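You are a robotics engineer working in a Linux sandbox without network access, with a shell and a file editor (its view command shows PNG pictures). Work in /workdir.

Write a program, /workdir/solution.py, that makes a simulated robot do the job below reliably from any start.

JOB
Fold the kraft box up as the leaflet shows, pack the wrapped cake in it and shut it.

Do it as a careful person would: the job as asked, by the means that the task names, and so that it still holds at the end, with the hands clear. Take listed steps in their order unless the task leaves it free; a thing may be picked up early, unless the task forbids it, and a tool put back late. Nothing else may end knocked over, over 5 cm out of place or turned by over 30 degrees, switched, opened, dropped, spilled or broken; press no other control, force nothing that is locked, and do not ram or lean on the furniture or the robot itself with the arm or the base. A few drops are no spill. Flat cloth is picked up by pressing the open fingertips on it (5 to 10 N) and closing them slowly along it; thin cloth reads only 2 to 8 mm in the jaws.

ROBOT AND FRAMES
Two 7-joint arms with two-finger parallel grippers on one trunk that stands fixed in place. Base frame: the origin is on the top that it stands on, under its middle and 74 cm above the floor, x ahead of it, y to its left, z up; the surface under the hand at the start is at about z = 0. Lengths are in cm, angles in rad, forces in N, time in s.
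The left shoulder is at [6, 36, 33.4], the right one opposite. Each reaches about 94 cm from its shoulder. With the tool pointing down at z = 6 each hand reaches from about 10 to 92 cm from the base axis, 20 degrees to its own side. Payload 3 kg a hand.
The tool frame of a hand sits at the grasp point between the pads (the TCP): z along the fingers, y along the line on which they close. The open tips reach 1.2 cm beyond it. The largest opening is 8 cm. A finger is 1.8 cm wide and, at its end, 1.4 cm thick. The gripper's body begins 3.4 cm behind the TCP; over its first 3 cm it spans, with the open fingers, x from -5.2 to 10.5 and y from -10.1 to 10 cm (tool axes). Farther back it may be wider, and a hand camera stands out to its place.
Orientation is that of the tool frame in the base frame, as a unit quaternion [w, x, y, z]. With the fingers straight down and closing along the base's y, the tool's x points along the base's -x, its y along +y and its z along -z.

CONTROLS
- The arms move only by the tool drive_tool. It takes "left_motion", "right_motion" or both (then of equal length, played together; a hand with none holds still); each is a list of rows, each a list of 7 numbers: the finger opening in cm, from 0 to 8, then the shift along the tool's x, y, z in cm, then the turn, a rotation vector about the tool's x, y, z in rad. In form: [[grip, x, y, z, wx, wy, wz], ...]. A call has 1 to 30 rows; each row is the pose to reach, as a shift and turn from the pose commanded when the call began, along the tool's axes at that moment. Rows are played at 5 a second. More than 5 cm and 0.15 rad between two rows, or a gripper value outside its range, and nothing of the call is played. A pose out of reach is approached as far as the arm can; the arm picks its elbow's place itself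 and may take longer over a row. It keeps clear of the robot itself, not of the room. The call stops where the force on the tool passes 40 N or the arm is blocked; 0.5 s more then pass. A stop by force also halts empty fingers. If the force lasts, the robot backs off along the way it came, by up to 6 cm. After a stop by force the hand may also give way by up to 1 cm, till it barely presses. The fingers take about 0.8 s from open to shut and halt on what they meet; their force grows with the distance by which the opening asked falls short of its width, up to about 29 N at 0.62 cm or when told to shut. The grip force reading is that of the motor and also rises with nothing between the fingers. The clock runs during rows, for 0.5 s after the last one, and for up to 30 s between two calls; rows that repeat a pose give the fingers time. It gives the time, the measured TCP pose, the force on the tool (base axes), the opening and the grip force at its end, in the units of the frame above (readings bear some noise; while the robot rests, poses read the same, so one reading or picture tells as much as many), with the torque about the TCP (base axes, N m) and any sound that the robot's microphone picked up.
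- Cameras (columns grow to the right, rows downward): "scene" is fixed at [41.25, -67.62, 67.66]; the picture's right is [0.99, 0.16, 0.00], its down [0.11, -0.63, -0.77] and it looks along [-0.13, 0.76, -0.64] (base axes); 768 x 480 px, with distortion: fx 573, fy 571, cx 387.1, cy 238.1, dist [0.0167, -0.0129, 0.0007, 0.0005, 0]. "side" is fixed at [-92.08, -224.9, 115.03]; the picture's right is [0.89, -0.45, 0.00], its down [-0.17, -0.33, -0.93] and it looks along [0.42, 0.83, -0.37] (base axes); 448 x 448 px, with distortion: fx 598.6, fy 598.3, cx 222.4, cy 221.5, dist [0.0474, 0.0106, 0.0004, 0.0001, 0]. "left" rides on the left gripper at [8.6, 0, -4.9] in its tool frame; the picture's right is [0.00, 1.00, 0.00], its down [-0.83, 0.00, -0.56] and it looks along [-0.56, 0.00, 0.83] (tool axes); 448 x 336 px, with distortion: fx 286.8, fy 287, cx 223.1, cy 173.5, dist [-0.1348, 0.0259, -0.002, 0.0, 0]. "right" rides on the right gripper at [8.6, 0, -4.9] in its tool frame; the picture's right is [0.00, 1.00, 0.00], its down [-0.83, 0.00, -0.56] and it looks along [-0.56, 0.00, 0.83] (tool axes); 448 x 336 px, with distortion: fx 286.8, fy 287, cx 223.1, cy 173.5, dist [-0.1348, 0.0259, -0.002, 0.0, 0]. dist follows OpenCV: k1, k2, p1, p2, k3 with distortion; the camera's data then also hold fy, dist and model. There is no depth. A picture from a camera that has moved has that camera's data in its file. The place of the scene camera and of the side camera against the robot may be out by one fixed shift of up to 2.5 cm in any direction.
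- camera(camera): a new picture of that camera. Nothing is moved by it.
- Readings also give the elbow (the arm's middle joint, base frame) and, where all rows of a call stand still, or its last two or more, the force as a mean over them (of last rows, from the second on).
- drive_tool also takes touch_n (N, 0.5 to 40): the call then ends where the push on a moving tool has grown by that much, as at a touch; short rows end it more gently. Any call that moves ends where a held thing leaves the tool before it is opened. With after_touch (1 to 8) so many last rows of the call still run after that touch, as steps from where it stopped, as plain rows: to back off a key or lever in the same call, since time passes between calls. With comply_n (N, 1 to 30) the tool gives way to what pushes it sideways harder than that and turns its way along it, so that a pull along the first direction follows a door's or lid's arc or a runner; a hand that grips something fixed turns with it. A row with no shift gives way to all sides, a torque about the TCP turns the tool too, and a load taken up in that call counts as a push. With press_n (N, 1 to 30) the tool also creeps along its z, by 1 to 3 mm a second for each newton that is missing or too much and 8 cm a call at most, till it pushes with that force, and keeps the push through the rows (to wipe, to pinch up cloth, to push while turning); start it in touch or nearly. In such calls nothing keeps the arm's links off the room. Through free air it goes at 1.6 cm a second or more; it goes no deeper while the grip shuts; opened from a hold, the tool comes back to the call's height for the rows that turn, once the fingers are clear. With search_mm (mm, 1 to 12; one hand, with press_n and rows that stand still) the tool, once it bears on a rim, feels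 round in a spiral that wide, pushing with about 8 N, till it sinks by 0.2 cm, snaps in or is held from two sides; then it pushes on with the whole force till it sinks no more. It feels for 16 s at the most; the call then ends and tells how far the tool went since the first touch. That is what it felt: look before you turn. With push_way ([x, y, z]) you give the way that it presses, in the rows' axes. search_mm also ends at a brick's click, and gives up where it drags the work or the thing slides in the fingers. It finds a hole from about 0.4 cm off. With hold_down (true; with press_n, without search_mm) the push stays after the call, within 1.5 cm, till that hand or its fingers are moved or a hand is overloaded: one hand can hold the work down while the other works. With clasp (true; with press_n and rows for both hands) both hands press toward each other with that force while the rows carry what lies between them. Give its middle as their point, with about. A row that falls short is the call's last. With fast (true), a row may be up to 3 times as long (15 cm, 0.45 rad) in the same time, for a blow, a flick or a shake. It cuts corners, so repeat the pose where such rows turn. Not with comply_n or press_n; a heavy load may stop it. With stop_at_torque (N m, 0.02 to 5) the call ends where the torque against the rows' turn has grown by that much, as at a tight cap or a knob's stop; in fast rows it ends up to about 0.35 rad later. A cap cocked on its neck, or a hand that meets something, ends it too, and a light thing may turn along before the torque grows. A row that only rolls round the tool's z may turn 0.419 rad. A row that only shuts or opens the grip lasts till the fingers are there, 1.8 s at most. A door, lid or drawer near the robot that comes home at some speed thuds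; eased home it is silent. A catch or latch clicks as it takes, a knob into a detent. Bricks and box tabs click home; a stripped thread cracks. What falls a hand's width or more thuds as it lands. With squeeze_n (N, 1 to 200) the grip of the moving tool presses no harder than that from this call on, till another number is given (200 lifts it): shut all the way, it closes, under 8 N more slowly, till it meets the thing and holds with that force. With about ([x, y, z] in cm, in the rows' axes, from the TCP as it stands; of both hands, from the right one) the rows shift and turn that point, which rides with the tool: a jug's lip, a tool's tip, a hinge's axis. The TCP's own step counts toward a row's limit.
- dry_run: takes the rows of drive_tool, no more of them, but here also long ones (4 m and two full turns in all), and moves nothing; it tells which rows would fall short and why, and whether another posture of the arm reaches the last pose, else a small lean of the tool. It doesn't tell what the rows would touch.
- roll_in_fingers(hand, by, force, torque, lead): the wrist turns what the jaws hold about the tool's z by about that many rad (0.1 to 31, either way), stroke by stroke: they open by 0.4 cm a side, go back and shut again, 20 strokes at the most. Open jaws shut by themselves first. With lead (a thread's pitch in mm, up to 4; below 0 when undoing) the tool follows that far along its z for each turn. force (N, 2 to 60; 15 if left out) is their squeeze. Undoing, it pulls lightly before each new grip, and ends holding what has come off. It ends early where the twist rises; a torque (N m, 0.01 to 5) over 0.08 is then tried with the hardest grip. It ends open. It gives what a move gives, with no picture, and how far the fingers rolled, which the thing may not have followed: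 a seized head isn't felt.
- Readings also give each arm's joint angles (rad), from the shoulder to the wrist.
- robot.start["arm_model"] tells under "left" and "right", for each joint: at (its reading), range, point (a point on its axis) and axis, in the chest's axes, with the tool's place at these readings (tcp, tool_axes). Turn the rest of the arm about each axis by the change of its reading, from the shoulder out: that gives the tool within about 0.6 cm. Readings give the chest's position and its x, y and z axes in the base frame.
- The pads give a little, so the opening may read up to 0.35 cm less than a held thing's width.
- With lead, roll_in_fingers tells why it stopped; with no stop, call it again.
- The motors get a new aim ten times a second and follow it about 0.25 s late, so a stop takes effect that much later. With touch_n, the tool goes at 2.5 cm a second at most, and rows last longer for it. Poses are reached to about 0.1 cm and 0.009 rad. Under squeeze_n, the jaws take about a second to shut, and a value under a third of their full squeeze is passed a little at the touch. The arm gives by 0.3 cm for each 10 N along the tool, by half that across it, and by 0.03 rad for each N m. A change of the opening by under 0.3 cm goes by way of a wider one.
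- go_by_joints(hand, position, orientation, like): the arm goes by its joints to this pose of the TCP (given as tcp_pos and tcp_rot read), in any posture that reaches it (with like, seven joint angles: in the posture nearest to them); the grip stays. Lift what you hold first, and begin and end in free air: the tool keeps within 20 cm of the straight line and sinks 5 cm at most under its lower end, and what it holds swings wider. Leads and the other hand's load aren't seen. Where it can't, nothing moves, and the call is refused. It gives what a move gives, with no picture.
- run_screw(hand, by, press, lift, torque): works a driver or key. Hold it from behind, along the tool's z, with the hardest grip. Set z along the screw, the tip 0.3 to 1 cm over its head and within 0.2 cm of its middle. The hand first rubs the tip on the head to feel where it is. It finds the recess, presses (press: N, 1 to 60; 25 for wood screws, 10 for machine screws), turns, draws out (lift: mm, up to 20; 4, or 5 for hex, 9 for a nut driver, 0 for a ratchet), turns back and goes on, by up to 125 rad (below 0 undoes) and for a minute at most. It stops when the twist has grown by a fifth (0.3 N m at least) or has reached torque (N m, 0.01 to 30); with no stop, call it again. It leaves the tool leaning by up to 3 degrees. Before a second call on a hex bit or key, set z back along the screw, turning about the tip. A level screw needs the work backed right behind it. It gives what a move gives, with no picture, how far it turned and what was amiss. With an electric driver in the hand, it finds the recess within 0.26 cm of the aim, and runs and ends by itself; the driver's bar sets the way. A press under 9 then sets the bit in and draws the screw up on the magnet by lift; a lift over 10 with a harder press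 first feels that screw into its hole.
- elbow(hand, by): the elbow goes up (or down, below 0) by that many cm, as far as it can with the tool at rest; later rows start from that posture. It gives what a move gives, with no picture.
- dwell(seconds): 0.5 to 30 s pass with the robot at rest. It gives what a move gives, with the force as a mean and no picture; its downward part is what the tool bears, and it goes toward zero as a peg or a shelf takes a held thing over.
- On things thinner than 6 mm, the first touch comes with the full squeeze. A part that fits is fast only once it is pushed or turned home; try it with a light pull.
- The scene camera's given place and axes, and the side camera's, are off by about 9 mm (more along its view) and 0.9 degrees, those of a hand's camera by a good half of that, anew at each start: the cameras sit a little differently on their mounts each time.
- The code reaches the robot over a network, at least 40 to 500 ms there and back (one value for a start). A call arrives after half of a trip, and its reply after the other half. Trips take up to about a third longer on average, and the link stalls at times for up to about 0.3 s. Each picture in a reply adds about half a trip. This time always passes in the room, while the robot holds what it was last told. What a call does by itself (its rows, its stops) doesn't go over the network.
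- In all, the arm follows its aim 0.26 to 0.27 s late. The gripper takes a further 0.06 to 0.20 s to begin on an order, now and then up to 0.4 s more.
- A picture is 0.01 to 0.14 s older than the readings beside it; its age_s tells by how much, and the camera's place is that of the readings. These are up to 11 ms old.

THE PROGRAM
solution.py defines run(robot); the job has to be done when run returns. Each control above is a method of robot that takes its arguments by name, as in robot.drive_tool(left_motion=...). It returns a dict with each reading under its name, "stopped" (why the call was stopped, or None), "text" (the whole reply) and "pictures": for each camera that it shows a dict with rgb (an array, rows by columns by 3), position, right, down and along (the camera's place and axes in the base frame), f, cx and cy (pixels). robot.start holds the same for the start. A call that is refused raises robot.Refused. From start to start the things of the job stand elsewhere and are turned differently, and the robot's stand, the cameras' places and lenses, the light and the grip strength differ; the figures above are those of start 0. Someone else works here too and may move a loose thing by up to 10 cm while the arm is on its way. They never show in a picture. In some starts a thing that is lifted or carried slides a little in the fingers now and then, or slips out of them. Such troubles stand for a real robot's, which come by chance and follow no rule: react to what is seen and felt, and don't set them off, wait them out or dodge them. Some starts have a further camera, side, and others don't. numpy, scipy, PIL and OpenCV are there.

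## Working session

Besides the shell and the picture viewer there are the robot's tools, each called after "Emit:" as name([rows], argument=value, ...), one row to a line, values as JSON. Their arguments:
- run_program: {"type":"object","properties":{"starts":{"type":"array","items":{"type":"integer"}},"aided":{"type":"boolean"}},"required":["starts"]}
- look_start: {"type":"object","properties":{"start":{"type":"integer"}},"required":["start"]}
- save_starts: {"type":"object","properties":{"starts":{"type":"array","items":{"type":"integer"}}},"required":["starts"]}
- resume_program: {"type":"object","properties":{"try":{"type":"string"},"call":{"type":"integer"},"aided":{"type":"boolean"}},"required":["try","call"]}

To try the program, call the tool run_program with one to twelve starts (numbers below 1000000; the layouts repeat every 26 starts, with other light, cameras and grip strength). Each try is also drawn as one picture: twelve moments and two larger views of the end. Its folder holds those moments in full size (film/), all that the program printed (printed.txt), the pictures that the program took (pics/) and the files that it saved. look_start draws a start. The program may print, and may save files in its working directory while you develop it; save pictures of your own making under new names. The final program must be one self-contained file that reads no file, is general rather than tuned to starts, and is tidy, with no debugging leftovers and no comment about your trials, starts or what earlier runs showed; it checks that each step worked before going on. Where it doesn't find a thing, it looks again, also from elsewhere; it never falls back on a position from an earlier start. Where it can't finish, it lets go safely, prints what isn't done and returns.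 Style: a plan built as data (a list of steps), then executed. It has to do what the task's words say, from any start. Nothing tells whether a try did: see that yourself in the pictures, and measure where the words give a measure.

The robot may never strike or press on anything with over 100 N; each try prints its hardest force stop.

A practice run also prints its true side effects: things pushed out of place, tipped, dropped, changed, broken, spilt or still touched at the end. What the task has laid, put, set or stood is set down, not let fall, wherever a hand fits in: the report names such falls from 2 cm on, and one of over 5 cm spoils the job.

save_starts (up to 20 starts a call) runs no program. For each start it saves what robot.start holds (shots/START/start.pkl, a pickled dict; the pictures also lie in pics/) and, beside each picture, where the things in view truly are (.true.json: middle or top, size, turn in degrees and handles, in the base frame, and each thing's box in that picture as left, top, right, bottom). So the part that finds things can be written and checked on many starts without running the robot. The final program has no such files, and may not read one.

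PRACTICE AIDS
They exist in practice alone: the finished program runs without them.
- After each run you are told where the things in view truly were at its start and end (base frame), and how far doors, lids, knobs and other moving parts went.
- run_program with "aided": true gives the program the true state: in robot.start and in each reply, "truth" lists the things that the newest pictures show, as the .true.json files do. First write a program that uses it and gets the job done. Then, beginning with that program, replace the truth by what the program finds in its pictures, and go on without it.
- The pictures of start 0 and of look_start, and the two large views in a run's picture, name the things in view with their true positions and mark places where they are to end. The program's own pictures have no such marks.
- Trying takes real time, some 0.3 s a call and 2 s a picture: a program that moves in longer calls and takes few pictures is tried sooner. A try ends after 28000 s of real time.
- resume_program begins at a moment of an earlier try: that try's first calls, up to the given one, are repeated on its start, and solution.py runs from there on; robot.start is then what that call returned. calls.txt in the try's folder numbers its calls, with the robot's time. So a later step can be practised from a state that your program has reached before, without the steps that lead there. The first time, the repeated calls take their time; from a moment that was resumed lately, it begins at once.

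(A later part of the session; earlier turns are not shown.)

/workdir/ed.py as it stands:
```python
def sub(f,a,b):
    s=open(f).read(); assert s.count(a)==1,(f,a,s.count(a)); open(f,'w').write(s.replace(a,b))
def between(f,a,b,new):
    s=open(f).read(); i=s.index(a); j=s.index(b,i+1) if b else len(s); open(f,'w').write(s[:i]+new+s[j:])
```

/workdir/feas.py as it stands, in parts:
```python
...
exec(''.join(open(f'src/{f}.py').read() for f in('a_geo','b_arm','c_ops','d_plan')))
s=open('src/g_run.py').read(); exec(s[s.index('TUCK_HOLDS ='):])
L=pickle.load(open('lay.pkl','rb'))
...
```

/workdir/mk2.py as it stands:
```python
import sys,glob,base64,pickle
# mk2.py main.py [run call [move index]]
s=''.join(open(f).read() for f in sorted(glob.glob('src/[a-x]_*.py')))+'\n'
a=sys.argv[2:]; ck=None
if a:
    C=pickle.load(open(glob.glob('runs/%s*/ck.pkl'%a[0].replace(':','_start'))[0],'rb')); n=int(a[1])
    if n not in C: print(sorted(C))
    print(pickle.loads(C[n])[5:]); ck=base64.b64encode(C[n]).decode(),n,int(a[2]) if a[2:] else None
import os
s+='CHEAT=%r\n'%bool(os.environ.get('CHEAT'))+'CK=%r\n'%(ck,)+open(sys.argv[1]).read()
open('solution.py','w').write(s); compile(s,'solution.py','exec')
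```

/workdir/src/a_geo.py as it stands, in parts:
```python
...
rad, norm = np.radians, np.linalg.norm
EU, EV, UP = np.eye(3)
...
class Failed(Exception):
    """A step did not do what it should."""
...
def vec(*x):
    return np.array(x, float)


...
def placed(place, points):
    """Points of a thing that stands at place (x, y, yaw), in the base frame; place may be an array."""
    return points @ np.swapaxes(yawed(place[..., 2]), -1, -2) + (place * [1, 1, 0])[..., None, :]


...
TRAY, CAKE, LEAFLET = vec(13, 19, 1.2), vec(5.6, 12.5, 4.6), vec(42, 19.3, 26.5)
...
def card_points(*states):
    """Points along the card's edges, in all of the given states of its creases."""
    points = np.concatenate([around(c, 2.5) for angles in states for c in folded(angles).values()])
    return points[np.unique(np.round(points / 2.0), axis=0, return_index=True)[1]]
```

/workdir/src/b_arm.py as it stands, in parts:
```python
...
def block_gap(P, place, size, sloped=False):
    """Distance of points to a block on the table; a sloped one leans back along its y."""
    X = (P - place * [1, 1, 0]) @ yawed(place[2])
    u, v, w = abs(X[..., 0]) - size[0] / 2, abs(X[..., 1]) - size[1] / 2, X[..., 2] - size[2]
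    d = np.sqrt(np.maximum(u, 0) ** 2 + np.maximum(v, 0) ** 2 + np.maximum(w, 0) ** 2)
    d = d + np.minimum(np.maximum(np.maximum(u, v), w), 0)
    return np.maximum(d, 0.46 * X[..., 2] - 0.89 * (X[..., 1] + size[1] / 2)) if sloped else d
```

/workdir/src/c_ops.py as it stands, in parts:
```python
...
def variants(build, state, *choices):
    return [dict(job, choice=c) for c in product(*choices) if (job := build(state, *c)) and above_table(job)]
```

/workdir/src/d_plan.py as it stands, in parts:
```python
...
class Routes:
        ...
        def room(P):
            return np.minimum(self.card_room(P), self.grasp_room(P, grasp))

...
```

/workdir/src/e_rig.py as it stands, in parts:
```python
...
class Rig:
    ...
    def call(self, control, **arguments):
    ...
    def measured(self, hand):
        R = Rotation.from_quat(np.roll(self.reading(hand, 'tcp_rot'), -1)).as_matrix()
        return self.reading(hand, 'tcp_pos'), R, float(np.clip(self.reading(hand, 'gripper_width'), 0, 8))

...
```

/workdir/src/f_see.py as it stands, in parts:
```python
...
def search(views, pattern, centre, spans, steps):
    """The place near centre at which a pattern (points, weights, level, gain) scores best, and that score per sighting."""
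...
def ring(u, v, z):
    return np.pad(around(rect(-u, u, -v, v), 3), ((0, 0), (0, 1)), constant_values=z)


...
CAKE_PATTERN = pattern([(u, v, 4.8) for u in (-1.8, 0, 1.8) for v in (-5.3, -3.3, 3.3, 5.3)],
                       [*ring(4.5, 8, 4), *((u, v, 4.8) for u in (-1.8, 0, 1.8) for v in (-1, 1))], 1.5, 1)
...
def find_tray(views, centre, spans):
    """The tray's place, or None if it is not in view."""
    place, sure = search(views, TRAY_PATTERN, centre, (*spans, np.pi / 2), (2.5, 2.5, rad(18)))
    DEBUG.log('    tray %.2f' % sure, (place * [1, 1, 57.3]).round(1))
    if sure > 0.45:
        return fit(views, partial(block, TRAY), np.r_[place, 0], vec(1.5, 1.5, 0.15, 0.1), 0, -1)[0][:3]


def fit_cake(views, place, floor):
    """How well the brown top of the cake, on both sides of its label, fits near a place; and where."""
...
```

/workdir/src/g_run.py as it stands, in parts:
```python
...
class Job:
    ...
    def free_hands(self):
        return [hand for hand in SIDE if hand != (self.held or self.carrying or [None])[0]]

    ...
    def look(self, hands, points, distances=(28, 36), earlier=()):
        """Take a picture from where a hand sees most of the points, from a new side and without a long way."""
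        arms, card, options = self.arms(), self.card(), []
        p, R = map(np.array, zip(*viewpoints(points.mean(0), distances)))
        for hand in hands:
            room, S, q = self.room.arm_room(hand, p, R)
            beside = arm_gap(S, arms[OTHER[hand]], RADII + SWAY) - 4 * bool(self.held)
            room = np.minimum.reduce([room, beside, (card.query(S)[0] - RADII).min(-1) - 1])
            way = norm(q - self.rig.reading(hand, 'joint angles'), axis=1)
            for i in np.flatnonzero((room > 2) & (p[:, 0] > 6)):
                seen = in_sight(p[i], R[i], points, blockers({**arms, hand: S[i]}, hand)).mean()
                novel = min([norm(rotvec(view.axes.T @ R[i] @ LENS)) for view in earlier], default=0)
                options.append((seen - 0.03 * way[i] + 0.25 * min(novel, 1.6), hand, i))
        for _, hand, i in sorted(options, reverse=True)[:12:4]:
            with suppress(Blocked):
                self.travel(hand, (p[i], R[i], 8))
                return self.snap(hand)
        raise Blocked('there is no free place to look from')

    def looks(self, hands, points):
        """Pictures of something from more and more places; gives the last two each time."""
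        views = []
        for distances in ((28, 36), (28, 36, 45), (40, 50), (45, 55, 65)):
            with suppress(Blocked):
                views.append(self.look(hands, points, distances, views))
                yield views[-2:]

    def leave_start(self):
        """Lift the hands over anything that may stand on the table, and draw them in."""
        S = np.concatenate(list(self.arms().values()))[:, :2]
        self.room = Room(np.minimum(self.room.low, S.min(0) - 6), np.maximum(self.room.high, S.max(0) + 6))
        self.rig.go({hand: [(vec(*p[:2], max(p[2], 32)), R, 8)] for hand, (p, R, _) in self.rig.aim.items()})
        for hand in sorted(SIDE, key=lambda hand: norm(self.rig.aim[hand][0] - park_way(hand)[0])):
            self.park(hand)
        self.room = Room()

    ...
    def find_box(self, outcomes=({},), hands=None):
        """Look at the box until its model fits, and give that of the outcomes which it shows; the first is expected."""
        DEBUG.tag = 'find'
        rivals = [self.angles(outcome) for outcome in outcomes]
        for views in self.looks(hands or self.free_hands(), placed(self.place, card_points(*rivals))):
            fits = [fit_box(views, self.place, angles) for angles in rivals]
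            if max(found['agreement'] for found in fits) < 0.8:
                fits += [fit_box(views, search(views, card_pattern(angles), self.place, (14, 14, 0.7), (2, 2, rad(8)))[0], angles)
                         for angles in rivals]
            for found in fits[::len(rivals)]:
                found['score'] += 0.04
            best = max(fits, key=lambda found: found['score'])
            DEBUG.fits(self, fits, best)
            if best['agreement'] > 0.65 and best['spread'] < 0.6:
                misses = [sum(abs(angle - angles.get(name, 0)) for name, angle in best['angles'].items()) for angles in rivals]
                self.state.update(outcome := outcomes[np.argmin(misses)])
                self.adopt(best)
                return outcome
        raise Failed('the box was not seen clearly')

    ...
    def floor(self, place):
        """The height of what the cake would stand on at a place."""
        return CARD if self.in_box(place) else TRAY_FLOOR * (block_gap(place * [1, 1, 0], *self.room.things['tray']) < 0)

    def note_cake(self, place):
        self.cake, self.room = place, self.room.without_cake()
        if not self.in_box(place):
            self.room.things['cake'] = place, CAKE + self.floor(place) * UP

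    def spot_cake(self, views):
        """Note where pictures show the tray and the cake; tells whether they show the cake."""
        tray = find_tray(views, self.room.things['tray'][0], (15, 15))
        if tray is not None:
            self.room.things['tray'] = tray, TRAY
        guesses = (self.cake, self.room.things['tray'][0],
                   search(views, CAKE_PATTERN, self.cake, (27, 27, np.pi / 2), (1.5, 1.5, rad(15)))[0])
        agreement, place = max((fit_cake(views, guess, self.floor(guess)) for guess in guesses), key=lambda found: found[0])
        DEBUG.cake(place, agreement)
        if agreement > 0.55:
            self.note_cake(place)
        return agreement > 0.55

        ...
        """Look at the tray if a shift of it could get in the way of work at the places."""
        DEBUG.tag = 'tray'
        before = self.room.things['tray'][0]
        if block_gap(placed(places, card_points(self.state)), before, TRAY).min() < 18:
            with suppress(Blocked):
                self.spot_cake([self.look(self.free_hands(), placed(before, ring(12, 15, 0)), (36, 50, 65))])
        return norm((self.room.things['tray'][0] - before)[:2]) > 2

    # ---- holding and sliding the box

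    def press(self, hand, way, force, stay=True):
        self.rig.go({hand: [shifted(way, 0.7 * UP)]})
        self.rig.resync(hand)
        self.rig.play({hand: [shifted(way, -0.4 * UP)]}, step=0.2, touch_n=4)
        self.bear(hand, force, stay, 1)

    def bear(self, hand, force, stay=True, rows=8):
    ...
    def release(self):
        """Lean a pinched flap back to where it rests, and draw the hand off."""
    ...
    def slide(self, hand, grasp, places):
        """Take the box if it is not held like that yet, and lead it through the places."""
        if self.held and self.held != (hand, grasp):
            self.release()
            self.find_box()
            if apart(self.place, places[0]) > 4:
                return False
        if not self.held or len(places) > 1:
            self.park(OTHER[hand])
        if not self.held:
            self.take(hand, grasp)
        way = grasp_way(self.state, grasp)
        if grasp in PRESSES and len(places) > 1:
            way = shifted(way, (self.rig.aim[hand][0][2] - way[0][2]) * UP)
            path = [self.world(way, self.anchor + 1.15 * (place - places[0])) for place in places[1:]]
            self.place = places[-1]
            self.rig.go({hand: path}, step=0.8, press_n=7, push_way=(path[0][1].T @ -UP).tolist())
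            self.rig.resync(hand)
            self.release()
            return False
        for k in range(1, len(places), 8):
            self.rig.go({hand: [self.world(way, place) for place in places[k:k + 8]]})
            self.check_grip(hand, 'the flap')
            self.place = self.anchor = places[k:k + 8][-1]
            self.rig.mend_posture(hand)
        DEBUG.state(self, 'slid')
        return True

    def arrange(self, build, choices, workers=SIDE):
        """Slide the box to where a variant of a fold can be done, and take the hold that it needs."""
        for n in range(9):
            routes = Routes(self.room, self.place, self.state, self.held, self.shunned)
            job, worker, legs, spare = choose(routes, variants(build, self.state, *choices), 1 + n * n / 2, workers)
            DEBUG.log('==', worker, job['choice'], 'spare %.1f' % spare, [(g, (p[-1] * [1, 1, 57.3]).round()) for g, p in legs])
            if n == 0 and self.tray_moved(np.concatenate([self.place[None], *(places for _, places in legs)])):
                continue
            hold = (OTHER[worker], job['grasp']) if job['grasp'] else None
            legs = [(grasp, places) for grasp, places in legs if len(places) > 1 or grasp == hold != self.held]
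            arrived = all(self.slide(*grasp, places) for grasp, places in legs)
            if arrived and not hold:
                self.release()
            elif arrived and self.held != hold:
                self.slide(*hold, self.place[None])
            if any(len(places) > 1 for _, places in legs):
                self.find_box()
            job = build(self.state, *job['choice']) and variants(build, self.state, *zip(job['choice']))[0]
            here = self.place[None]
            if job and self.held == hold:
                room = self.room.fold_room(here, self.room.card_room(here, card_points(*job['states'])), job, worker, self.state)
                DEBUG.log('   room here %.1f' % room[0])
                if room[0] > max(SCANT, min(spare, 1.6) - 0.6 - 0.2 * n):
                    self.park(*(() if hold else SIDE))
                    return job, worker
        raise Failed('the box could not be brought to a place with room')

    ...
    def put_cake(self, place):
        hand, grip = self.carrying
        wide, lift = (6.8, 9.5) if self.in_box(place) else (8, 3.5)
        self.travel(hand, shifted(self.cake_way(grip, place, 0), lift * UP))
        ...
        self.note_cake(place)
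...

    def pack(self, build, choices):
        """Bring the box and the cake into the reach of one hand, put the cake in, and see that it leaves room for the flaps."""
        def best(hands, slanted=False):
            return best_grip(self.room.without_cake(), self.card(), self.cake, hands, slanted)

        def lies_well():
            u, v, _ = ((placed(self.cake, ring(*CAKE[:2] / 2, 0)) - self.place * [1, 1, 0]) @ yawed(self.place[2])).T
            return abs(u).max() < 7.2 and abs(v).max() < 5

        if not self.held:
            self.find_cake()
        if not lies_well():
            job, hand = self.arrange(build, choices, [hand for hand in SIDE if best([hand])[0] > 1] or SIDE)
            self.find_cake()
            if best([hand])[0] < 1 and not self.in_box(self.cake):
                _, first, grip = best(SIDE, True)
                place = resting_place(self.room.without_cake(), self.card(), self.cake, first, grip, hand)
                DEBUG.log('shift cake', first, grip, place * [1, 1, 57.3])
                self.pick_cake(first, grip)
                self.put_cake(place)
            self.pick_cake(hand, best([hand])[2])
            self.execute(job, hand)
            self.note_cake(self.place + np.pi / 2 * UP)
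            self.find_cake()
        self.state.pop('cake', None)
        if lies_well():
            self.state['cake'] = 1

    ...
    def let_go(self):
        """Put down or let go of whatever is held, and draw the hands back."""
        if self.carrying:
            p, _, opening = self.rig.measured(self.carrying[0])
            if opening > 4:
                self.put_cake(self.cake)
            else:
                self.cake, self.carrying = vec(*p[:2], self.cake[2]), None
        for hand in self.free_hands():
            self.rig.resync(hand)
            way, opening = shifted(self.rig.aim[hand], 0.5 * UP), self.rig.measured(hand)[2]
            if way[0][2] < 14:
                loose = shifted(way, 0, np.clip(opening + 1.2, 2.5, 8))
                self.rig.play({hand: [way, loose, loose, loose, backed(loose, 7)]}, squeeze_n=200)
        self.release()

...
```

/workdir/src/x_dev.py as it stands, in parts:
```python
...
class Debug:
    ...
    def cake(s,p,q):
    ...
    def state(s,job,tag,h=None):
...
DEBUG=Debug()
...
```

```bash
cd /workdir && cat > /tmp/e4.py <<'EOF'
from ed import *
f='src/g_run.py'
between(f,'    def looks(','    def leave_start','')
sub(f,'''        for views in self.looks(hands or self.free_hands(), placed(self.place, card_points(*rivals))):
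''','''        points, views = placed(self.place, card_points(*rivals)), []
        for distances in ((28, 36, 48), (28, 36, 48), (42, 52), (45, 55, 65)):
            views = [*views[-1:], self.look(hands or self.free_hands(), points, distances, views)]
''')
sub(f,"options.append((seen - 0.03 * way[i] + 0.25 * min(novel, 1.6), hand, i))",
 "far = norm(p[i] - points.mean(0))\n                options.append((seen - 0.03 * way[i] - 0.004 * far + 0.25 * min(novel, 1.6), hand, i))")
between(f,'    def spot_cake(','    # ---- holding and sliding','''    def spot_cake(self, view, near):
        """Note where a picture shows the tray, and the cake near a place; tells whether it shows the cake."""
        tray = find_tray([view], self.room.things['tray'][0], (15, 15))
        if tray is not None:
            self.room.things['tray'] = tray, TRAY
        guesses = near, self.room.things['tray'][0], search([view], CAKE_PATTERN, near, (24, 24, np.pi / 2), (1.5, 1.5, rad(15)))[0]
        agreement, place = max((fit_cake([view], guess, self.floor(guess)) for guess in guesses), key=lambda found: found[0])
        DEBUG.cake(place, agreement)
        if agreement > 0.55 and 'cake' not in self.state:
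            self.note_cake(place)
        return agreement > 0.55

    def find_cake(self):
        """Look for the cake where it was last, in the box, on the way between and on its tray."""
        DEBUG.tag = 'cake'
        places = self.cake, self.place + np.pi / 2 * UP, (self.cake + self.place) / 2, self.room.things['tray'][0]
        for distances, place in product(((26, 34, 45), (36, 45), (55, 65)), places):
            with suppress(Blocked):
                if self.spot_cake(self.look(self.free_hands(), placed(place, ring(8, 11, 3)), distances), place):
                    return
        raise Failed('the cake was not found')

    def tray_moved(self, places):
        """Look at the tray if a shift of it could get in the way of work at the places."""
        DEBUG.tag = 'tray'
        before = self.room.things['tray'][0]
        if block_gap(placed(places, card_points(self.state)), before, TRAY).min() < 18:
            with suppress(Blocked):
                self.spot_cake(self.look(self.free_hands(), placed(before, ring(12, 15, 0)), (36, 50, 65)), before)
        return norm((self.room.things['tray'][0] - before)[:2]) > 2

''')
between(f,"            legs = [(grasp, places) for grasp, places in legs if len","            here = self.place[None]",'''            legs = [(grasp, places) for grasp, places in legs if len(places) > 1]
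            if legs or self.held != hold:
                arrived = all(self.slide(*grasp, places) for grasp, places in legs)
                if arrived and hold:
                    self.slide(*hold, self.place[None])
                else:
                    self.release()
                self.find_box()
            job = next(iter(variants(build, self.state, *zip(job['choice']))), None)
''')
sub(f,'''            self.note_cake(self.place + np.pi / 2 * UP)
            self.find_cake()
        self.state.pop('cake', None)
''','''            self.find_box()
            self.note_cake(self.place + np.pi / 2 * UP)
            self.find_cake()
''')
sub(f,'''        if self.carrying:
            p, _, opening = self.rig.measured(self.carrying[0])
            if opening > 4:
                self.put_cake(self.cake)
            else:
                self.cake, self.carrying = vec(*p[:2], self.cake[2]), None
''','''        if self.carrying:
            self.rig.call('dwell', seconds=1)
            if self.rig.measured(self.carrying[0])[2] > 4:
                self.put_cake(self.cake)
            self.carrying = None
''')
EOF
PYTHONPATH=. python3 /tmp/e4.py; python3 mk2.py t_a.py; cat f1.txt f2.txt | grep -E '^==|NONE|spare (-|0\.[0-4])|takes' | cut -c1-90 | paste -sd' ' | sed 's/== /\n== /g; s/  */ /g' | cut -c1-300
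```

```text
== 2 [ 11.3 -17.8] 115.0 lift_flap right [ 21. -12. 115.] spare 0.4 ('front', -1, 1, (-30, 40, -1, 3.5)) [('l0', 9 lift_flap right [ 23. -12. -165.] spare 0.4 ('tuck', -1, 1, (0, 25, 1, 0)) [('rf', 16)] takes 11 cpu 44 
== 7 [ 10.7 -17.4] 100.0 lift_flap right [ 21. -15. 100.] spare -0.2 ('front', -0.5, 1, (-55, 25, 1, 3.5)) [('l0', takes 10 cpu 40 
== 11 [ 8.7 -18.4] 98.0 takes 12 cpu 43 
== 17 [ 7.9 -18.2] 51.0 takes 13 cpu 45 
== 23 [ 12.8 -19. ] 109.0 lift_flap left [ 19. -15. 109.] spare -0.3 ('front', 0, 1, (-30, 40, -1, 3.5)) [('l0', 6 takes 11 cpu 47 
== 24 [ 2.2 19.7] -118.0 lift_flap NONE 49 lift_flap NONE 677 raise_walls left [ 34. -22. -158.] spare 0.4 ((0, 0, 1), 3.5, 1) [('rt', 37)] {'card/th fold_wing NONE 3083 fold_wing NONE 3692 takes 6 cpu 75 
== 12 [12.6 15. ] 104.0 takes 9 cpu 69 
== 15 [20.3 26.8] 88.0 
== 0 [13.4 13. ] -93.0 takes 10 cpu 62 
== 1 [ 18.3 -20.4] -99.0 takes 10 cpu 71 
== 3 [13.9 5.8] -97.0 takes 10 cpu 58 
== 4 [ 13.6 -17.1] 62.0 takes 11 cpu 46 
== 6 [ 9.5 19.4] 60.0 takes 10 cpu 67 
== 8 [18.6 23.5] 94.0 takes 9 cpu 86 
== 9 [18.1 8.8] -59.0
```

Emit:
run_program(starts=[53,54,57,64,72,61], aided=true)

```text
start 53: the program ran to its end; ended at 1196 s after 613 calls; force stops 0; side effects: none; picture: runs/066_start53/film.png
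truly, at the start (base frame, cm): kraft box middle [18.3, -20.4, 0.1], turned -99.0 degrees; wrapped cake middle [15.3, -58.3, 2.7], turned 89.0 degrees; kraft box inside top [18.7, -20.4, 0.2], turned -99.0 degrees; box leaflet middle [57.8, -8.9, 13.3], turned -77.0 degrees; kraft box left lid wing middle [39.1, -13.1, 0.1], turned to 0.0 degrees (shut 90.0, open 0.0); red t-shirt middle [9.0, -89.3, 1.1]; kraft box left back ear middle [29.5, -11.0, 0.1], turned to 0.0 degrees (shut 90.0, open 0.0); kraft box tuck flap middle [46.5, -25.0, 0.1], turned to -0.0 degrees (shut 90.0, open 0.0); kraft box lid middle [37.3, -23.5, 0.1], turned to -0.0 degrees (shut 90.0, open 0.0); kraft box left inner wall middle [21.4, -0.8, 0.1], turned to 0.0 degrees (shut 90.0, open 0.0); cake tray middle [15.3, -58.3, 0.6], turned 89.0 degrees; kraft box left wall top middle [20.8, -4.6, 0.1], turned to 0.0 degrees (shut 90.0, open 0.0); kraft box back wall middle [27.8, -21.9, 0.1], turned to -0.0 degrees (shut 90.0, open 0.0); kraft box left outer wall middle [20.2, -8.3, 0.1], turned to -0.0 degrees (shut 90.0, open 0.0); yellow t-shirt middle [30.0, -89.3, 1.1]; kraft box right lid wing middle [35.7, -33.8, 0.1], turned to 0.0 degrees (shut 90.0, open 0.0)
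truly, at the end (base frame, cm): kraft box middle [33.3, 4.6, 0.1], turned -166.0 degrees; wrapped cake middle [33.7, 4.8, 2.5], turned -76.0 degrees; kraft box inside top [33.4, 4.2, 0.2], turned -166.0 degrees; cake tray middle [15.3, -58.3, 0.6], turned 89.0 degrees
truly, parts that move: kraft box left lid wing turns from 90 (shut) to 0 (open) degrees: 0 at the start, -20.3 to 159.8 on the way, 92.3 at the end; kraft box left back ear turns from 90 (shut) to 0 (open) degrees: 0 at the start, -6.3 to 132.3 on the way, 89.5 at the end; kraft box tuck flap turns from 90 (shut) to 0 (open) degrees: -0 at the start, -0 to 110.2 on the way, 84.2 at the end; kraft box lid turns from 90 (shut) to 0 (open) degrees: -0 at the start, -138.1 to 95.2 on the way, 95.2 at the end; kraft box left inner wall turns from 90 (shut) to 0 (open) degrees: 0 at the start, -0.1 to 113.2 on the way, 95.7 at the end; kraft box left wall top turns from 90 (shut) to 0 (open) degrees: 0 at the start, -0.1 to 88 on the way, 83.7 at the end; kraft box back wall turns from 90 (shut) to 0 (open) degrees: -0 at the start, -0.1 to 142.7 on the way, 86.8 at the end; kraft box left outer wall turns from 90 (shut) to 0 (open) degrees: -0 at the start, -0.9 to 90.4 on the way, 89.6 at the end

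start 54: the program ran to its end; ended at 481 s after 253 calls; force stops 0; side effects: none; picture: runs/066_start54/film.png
truly, at the start (base frame, cm): kraft box middle [11.3, -17.8, 0.1], turned 115.0 degrees; wrapped cake middle [11.5, 18.1, 2.7], turned 95.0 degrees; kraft box inside top [10.9, -18.0, 0.2], turned 115.0 degrees; kraft box left inner wall middle [19.5, -35.9, 0.1], turned to 0.0 degrees (shut 90.0, open 0.0); kraft box left wall top middle [17.9, -32.4, 0.1], turned to 0.0 degrees (shut 90.0, open 0.0); kraft box left front ear middle [24.5, -24.0, 0.1], turned to -0.0 degrees (shut 90.0, open 0.0); kraft box left outer wall middle [16.3, -28.9, 0.1], turned to -0.0 degrees (shut 90.0, open 0.0)
truly, at the end (base frame, cm): kraft box middle [21.3, -12.4, 0.1], turned 115.0 degrees; wrapped cake middle [11.5, 18.1, 2.7], turned 95.0 degrees; kraft box inside top [20.9, -12.6, 0.2], turned 115.0 degrees; kraft box back wall middle [12.5, -16.6, 0.1], turned to 0.0 degrees (shut 90.0, open 0.0); kraft box left back ear middle [17.4, -26.5, 0.1], turned to 0.0 degrees (shut 90.0, open 0.0); kraft box left outer wall middle [26.5, -23.5, 0.1], turned to 0.0 degrees (shut 90.0, open 0.0); kraft box right back ear middle [7.9, -6.5, 0.1], turned to 0.1 degrees (shut 90.0, open 0.0); kraft box lid middle [3.8, -20.7, 0.1], turned to 0.0 degrees (shut 90.0, open 0.0); kraft box left wall top middle [28.1, -26.9, 0.1], turned to -0.0 degrees (shut 90.0, open 0.0); kraft box front wall middle [30.0, -8.3, 0.1], turned to -0.0 degrees (shut 90.0, open 0.0); kraft box right outer wall middle [16.1, -1.4, 0.1], turned to 0.0 degrees (shut 90.0, open 0.0); kraft box left lid wing middle [8.2, -30.2, 0.1], turned to 0.0 degrees (shut 90.0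, open 0.0); kraft box left front ear middle [34.6, -18.4, 0.1], turned to -0.0 degrees (shut 90.0, open 0.0); kraft box left inner wall middle [29.7, -30.3, 0.1], turned to -0.0 degrees (shut 90.0, open 0.0); kraft box right wall top middle [14.4, 2.1, 0.1], turned to 0.0 degrees (shut 90.0, open 0.0); kraft box right lid wing middle [-0.8, -11.2, 0.1], turned to 0.0 degrees (shut 90.0, open 0.0)
truly, parts that move: kraft box left inner wall turns from 90 (shut) to 0 (open) degrees: 0 at the start, 0 to 0 on the way, -0 at the end; kraft box left wall top turns from 90 (shut) to 0 (open) degrees: 0 at the start, 0 to 0 on the way, -0 at the end; kraft box left front ear turns from 90 (shut) to 0 (open) degrees: -0 at the start, -0 to -0 on the way, -0 at the end; kraft box left outer wall turns from 90 (shut) to 0 (open) degrees: -0 at the start, -0 to -0 on the way, 0 at the end; kraft box right inner wall turns from 90 (shut) to 0 (open) degrees: 0 at the start, 0 to 0 on the way, -0 at the end; kraft box right wall top turns from 90 (shut) to 0 (open) degrees: 0 at the start, 0 to 0 on the way, 0 at the end; kraft box right outer wall turns from 90 (shut) to 0 (open) degrees: 0 at the start, 0 to 0 on the way, 0 at the end; kraft box right front ear turns from 90 (shut) to 0 (open) degrees: -0 at the start, -0 to -0 on the way, 0 at the end

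start 57: the program ran to its end; ended at 1034 s after 492 calls; force stops 0; side effects: layer cake was dropped, not set down; wrapped cake was let fall 7 cm into its place; picture: runs/066_start57/film.png
truly, at the start (base frame, cm): kraft box middle [13.3, 17.0, 0.1], turned 72.0 degrees; wrapped cake middle [15.7, 59.2, 2.7], turned -117.0 degrees; kraft box inside top [12.9, 17.2, 0.2], turned 72.0 degrees; red t-shirt middle [16.0, 84.3, 1.1]; yellow t-shirt middle [-5.0, 84.3, 1.1]; kraft box front wall middle [22.4, 14.0, 0.1], turned to 0.0 degrees (shut 90.0, open 0.0); kraft box right front ear middle [25.8, 24.6, 0.1], turned to -0.0 degrees (shut 90.0, open 0.0); cake tray middle [15.7, 59.2, 0.6], turned -117.0 degrees; kraft box left front ear middle [18.9, 3.6, 0.1], turned to -0.0 degrees (shut 90.0, open 0.0); kraft box right outer wall middle [17.0, 28.6, 0.1], turned to 0.0 degrees (shut 90.0, open 0.0); kraft box right wall top middle [18.2, 32.3, 0.1], turned to 0.0 degrees (shut 90.0, open 0.0)
truly, at the end (base frame, cm): kraft box middle [21.5, -5.7, 0.1], turned -33.0 degrees; wrapped cake middle [7.3, 74.5, 3.0], turned -176.0 degrees; kraft box inside top [21.7, -5.3, 0.2], turned -33.0 degrees; red t-shirt middle [16.2, 84.4, 1.0]; cake tray middle [15.9, 58.9, 0.6], turned -117.0 degrees; yellow t-shirt middle [-5.0, 84.3, 1.1]
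truly, parts that move: kraft box front wall turns from 90 (shut) to 0 (open) degrees: 0 at the start, 0 to 152.7 on the way, 84.5 at the end; kraft box right front ear turns from 90 (shut) to 0 (open) degrees: -0 at the start, -27.6 to 138.2 on the way, 89.5 at the end; kraft box left front ear turns from 90 (shut) to 0 (open) degrees: -0 at the start, -35.7 to 139.2 on the way, 89.5 at the end; kraft box right outer wall turns from 90 (shut) to 0 (open) degrees: 0 at the start, -0.4 to 90.3 on the way, 89.6 at the end; kraft box right wall top turns from 90 (shut) to 0 (open) degrees: 0 at the start, 0 to 92.3 on the way, 88.1 at the end; kraft box right inner wall turns from 90 (shut) to 0 (open) degrees: 0 at the start, 0 to 107.9 on the way, 91.3 at the end; kraft box left outer wall turns from 90 (shut) to 0 (open) degrees: -0 at the start, -0.2 to 90.3 on the way, 89.6 at the end; kraft box left wall top turns from 90 (shut) to 0 (open) degrees: 0 at the start, 0 to 88 on the way, 87.4 at the end

start 64: the program ran to its end; ended at 865 s after 369 calls; force stops 0; side effects: none; picture: runs/066_start64/film.png
truly, at the start (base frame, cm): kraft box middle [12.6, 15.0, 0.1], turned 104.0 degrees; wrapped cake middle [18.3, 59.0, 2.7], turned -164.0 degrees; kraft box inside top [12.2, 14.9, 0.2], turned 104.0 degrees; yellow t-shirt middle [0.0, 89.3, 1.1]; red t-shirt middle [21.0, 89.3, 1.1]; cake tray middle [18.3, 59.0, 0.6], turned -164.0 degrees; kraft box left front ear middle [24.5, 6.6, 0.1], turned to -0.0 degrees (shut 90.0, open 0.0); kraft box front wall middle [22.0, 17.3, 0.1], turned to 0.0 degrees (shut 90.0, open 0.0)
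truly, at the end (base frame, cm): kraft box middle [47.0, 25.9, -65.0], turned -97.0 degrees; wrapped cake middle [18.3, 59.0, 2.7], turned -164.0 degrees; kraft box inside top [46.6, 25.9, -65.1], turned -97.0 degrees
truly, parts that move: kraft box left front ear turns from 90 (shut) to 0 (open) degrees: -0 at the start, -34.8 to 140.2 on the way, 81.3 at the end; kraft box front wall turns from 90 (shut) to 0 (open) degrees: 0 at the start, 0 to 150.2 on the way, 84 at the end; kraft box right front ear turns from 90 (shut) to 0 (open) degrees: -0 at the start, -35.8 to 139 on the way, 89.3 at the end; kraft box right inner wall turns from 90 (shut) to 0 (open) degrees: 0 at the start, -0.1 to 76.3 on the way, 63.2 at the end; kraft box right wall top turns from 90 (shut) to 0 (open) degrees: 0 at the start, -0.1 to 83.6 on the way, 69.5 at the end; kraft box right outer wall turns from 90 (shut) to 0 (open) degrees: 0 at the start, -0.1 to 90.4 on the way, 88 at the end; kraft box left outer wall turns from 90 (shut) to 0 (open) degrees: -0 at the start, -0 to 5.8 on the way, -0 at the end; kraft box left wall top turns from 90 (shut) to 0 (open) degrees: 0 at the start, -0.1 to 2.1 on the way, 2.1 at the end

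start 72: the program ran to its end; ended at 906 s after 415 calls; force stops 0; side effects: none; picture: runs/066_start72/film.png
truly, at the start (base frame, cm): kraft box middle [19.0, 20.9, 0.1], turned 101.0 degrees; wrapped cake middle [12.1, 62.0, 2.7], turned 121.0 degrees; kraft box inside top [18.6, 20.8, 0.2], turned 101.0 degrees; yellow t-shirt middle [0.0, 89.3, 1.1]; cake tray middle [12.1, 62.0, 0.6], turned 121.0 degrees; red t-shirt middle [21.0, 89.3, 1.1]; kraft box left front ear middle [30.5, 11.9, 0.1], turned to -0.0 degrees (shut 90.0, open 0.0)
truly, at the end (base frame, cm): kraft box middle [56.2, 0.2, -65.8], turned -56.0 degrees; wrapped cake middle [12.1, 62.0, 2.7], turned 121.0 degrees
truly, parts that move: kraft box left front ear turns from 90 (shut) to 0 (open) degrees: -0 at the start, -35.4 to 140.1 on the way, 89.4 at the end; kraft box right front ear turns from 90 (shut) to 0 (open) degrees: -0 at the start, -34.6 to 139.5 on the way, 80.8 at the end; kraft box right inner wall turns from 90 (shut) to 0 (open) degrees: 0 at the start, 0 to 0 on the way, -0 at the end; kraft box right wall top turns from 90 (shut) to 0 (open) degrees: 0 at the start, 0 to 0 on the way, 0 at the end; kraft box right outer wall turns from 90 (shut) to 0 (open) degrees: 0 at the start, 0 to 5.9 on the way, 0.1 at the end; kraft box front wall turns from 90 (shut) to 0 (open) degrees: 0 at the start, 0 to 151.9 on the way, 83.3 at the end; kraft box right back ear turns from 90 (shut) to 0 (open) degrees: 0 at the start, -5.5 to 134 on the way, 77.2 at the end; kraft box left outer wall turns from 90 (shut) to 0 (open) degrees: -0 at the start, -0.2 to 90.5 on the way, 88.7 at the end

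start 61: the program ran to its end; ended at 860 s after 413 calls; force stops 2, the hardest at 43 N; side effects: kraft right inner is still touched; picture: runs/066_start61/film.png
truly, at the start (base frame, cm): kraft box middle [18.1, 8.8, 0.1], turned -59.0 degrees; wrapped cake middle [21.5, -27.0, 2.7], turned -89.0 degrees; kraft box inside top [18.4, 9.1, 0.2], turned -59.0 degrees; box leaflet middle [59.7, 2.7, 13.3], turned -99.0 degrees; kraft box tuck flap middle [42.5, 23.7, 0.1], turned to -0.0 degrees (shut 90.0, open 0.0); kraft box right lid wing middle [40.1, 9.9, 0.1], turned to 0.0 degrees (shut 90.0, open 0.0); kraft box lid middle [34.5, 18.9, 0.1], turned to -0.0 degrees (shut 90.0, open 0.0); kraft box left lid wing middle [29.2, 27.9, 0.1], turned to 0.0 degrees (shut 90.0, open 0.0); kraft box right inner wall middle [28.4, -8.1, 0.1], turned to 0.0 degrees (shut 90.0, open 0.0); kraft box right back ear middle [32.0, 4.3, 0.1], turned to 0.0 degrees (shut 90.0, open 0.0); kraft box back wall middle [26.4, 13.9, 0.1], turned to -0.0 degrees (shut 90.0, open 0.0); cake tray middle [21.5, -27.0, 0.6], turned -89.0 degrees
truly, at the end (base frame, cm): kraft box middle [28.3, 21.3, 0.2], turned -88.0 degrees; wrapped cake middle [21.5, -27.0, 2.7], turned -89.0 degrees; kraft box inside top [28.7, 21.3, 0.3], turned -88.0 degrees; kraft box right front ear middle [24.7, 12.4, 3.9], turned to 81.4 degrees (shut 90.0, open 0.0); kraft box right inner wall middle [28.6, 11.5, 7.5], turned to 81.0 degrees (shut 90.0, open 0.0); kraft box right wall top middle [28.7, 8.2, 6.1], turned to 26.9 degrees (shut 90.0, open 0.0); kraft box front wall middle [21.7, 21.0, 3.6], turned to 81.7 degrees (shut 90.0, open 0.0); kraft box right outer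 wall middle [28.7, 10.4, 3.0], turned to 51.8 degrees (shut 90.0, open 0.0); kraft box right back ear middle [33.7, 12.4, 4.4], turned to 76.4 degrees (shut 90.0, open 0.0); kraft box left front ear middle [24.1, 29.9, 3.9], turned to 80.9 degrees (shut 90.0, open 0.0); kraft box back wall middle [35.9, 21.5, 3.5], turned to 65.4 degrees (shut 90.0, open 0.0); kraft box left back ear middle [33.1, 30.4, 4.4], turned to 75.4 degrees (shut 90.0, open 0.0); kraft box right lid wing middle [43.6, 11.2, 5.2], turned to -3.1 degrees (shut 90.0, open 0.0); kraft box left outer wall middle [28.0, 33.5, 0.2], turned to 0.0 degrees (shut 90.0, open 0.0); kraft box lid middle [43.2, 21.7, 5.4], turned to -79.3 degrees (shut 90.0, open 0.0); kraft box left wall top middle [27.8, 37.3, 0.2], turned to 0.4 degrees (shut 90.0, open 0.0)
truly, parts that move: kraft box tuck flap turns from 90 (shut) to 0 (open) degrees: -0 at the start, -0 to 111.2 on the way, 55.6 at the end; kraft box right lid wing turns from 90 (shut) to 0 (open) degrees: 0 at the start, -13.2 to 0.5 on the way, -3.1 at the end; kraft box lid turns from 90 (shut) to 0 (open) degrees: -0 at the start, -138.4 to 7.5 on the way, -79.3 at the end; kraft box left lid wing turns from 90 (shut) to 0 (open) degrees: 0 at the start, -20.2 to 1 on the way, -9.9 at the end; kraft box right inner wall turns from 90 (shut) to 0 (open) degrees: 0 at the start, 0 to 114.4 on the way, 81 at the end; kraft box right back ear turns from 90 (shut) to 0 (open) degrees: 0 at the start, -2.8 to 130.3 on the way, 76.4 at the end; kraft box back wall turns from 90 (shut) to 0 (open) degrees: -0 at the start, -0.1 to 140.5 on the way, 65.4 at the end; kraft box left back ear turns from 90 (shut) to 0 (open) degrees: 0 at the start, -18.3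 to 131.6 on the way, 75.4 at the end
```

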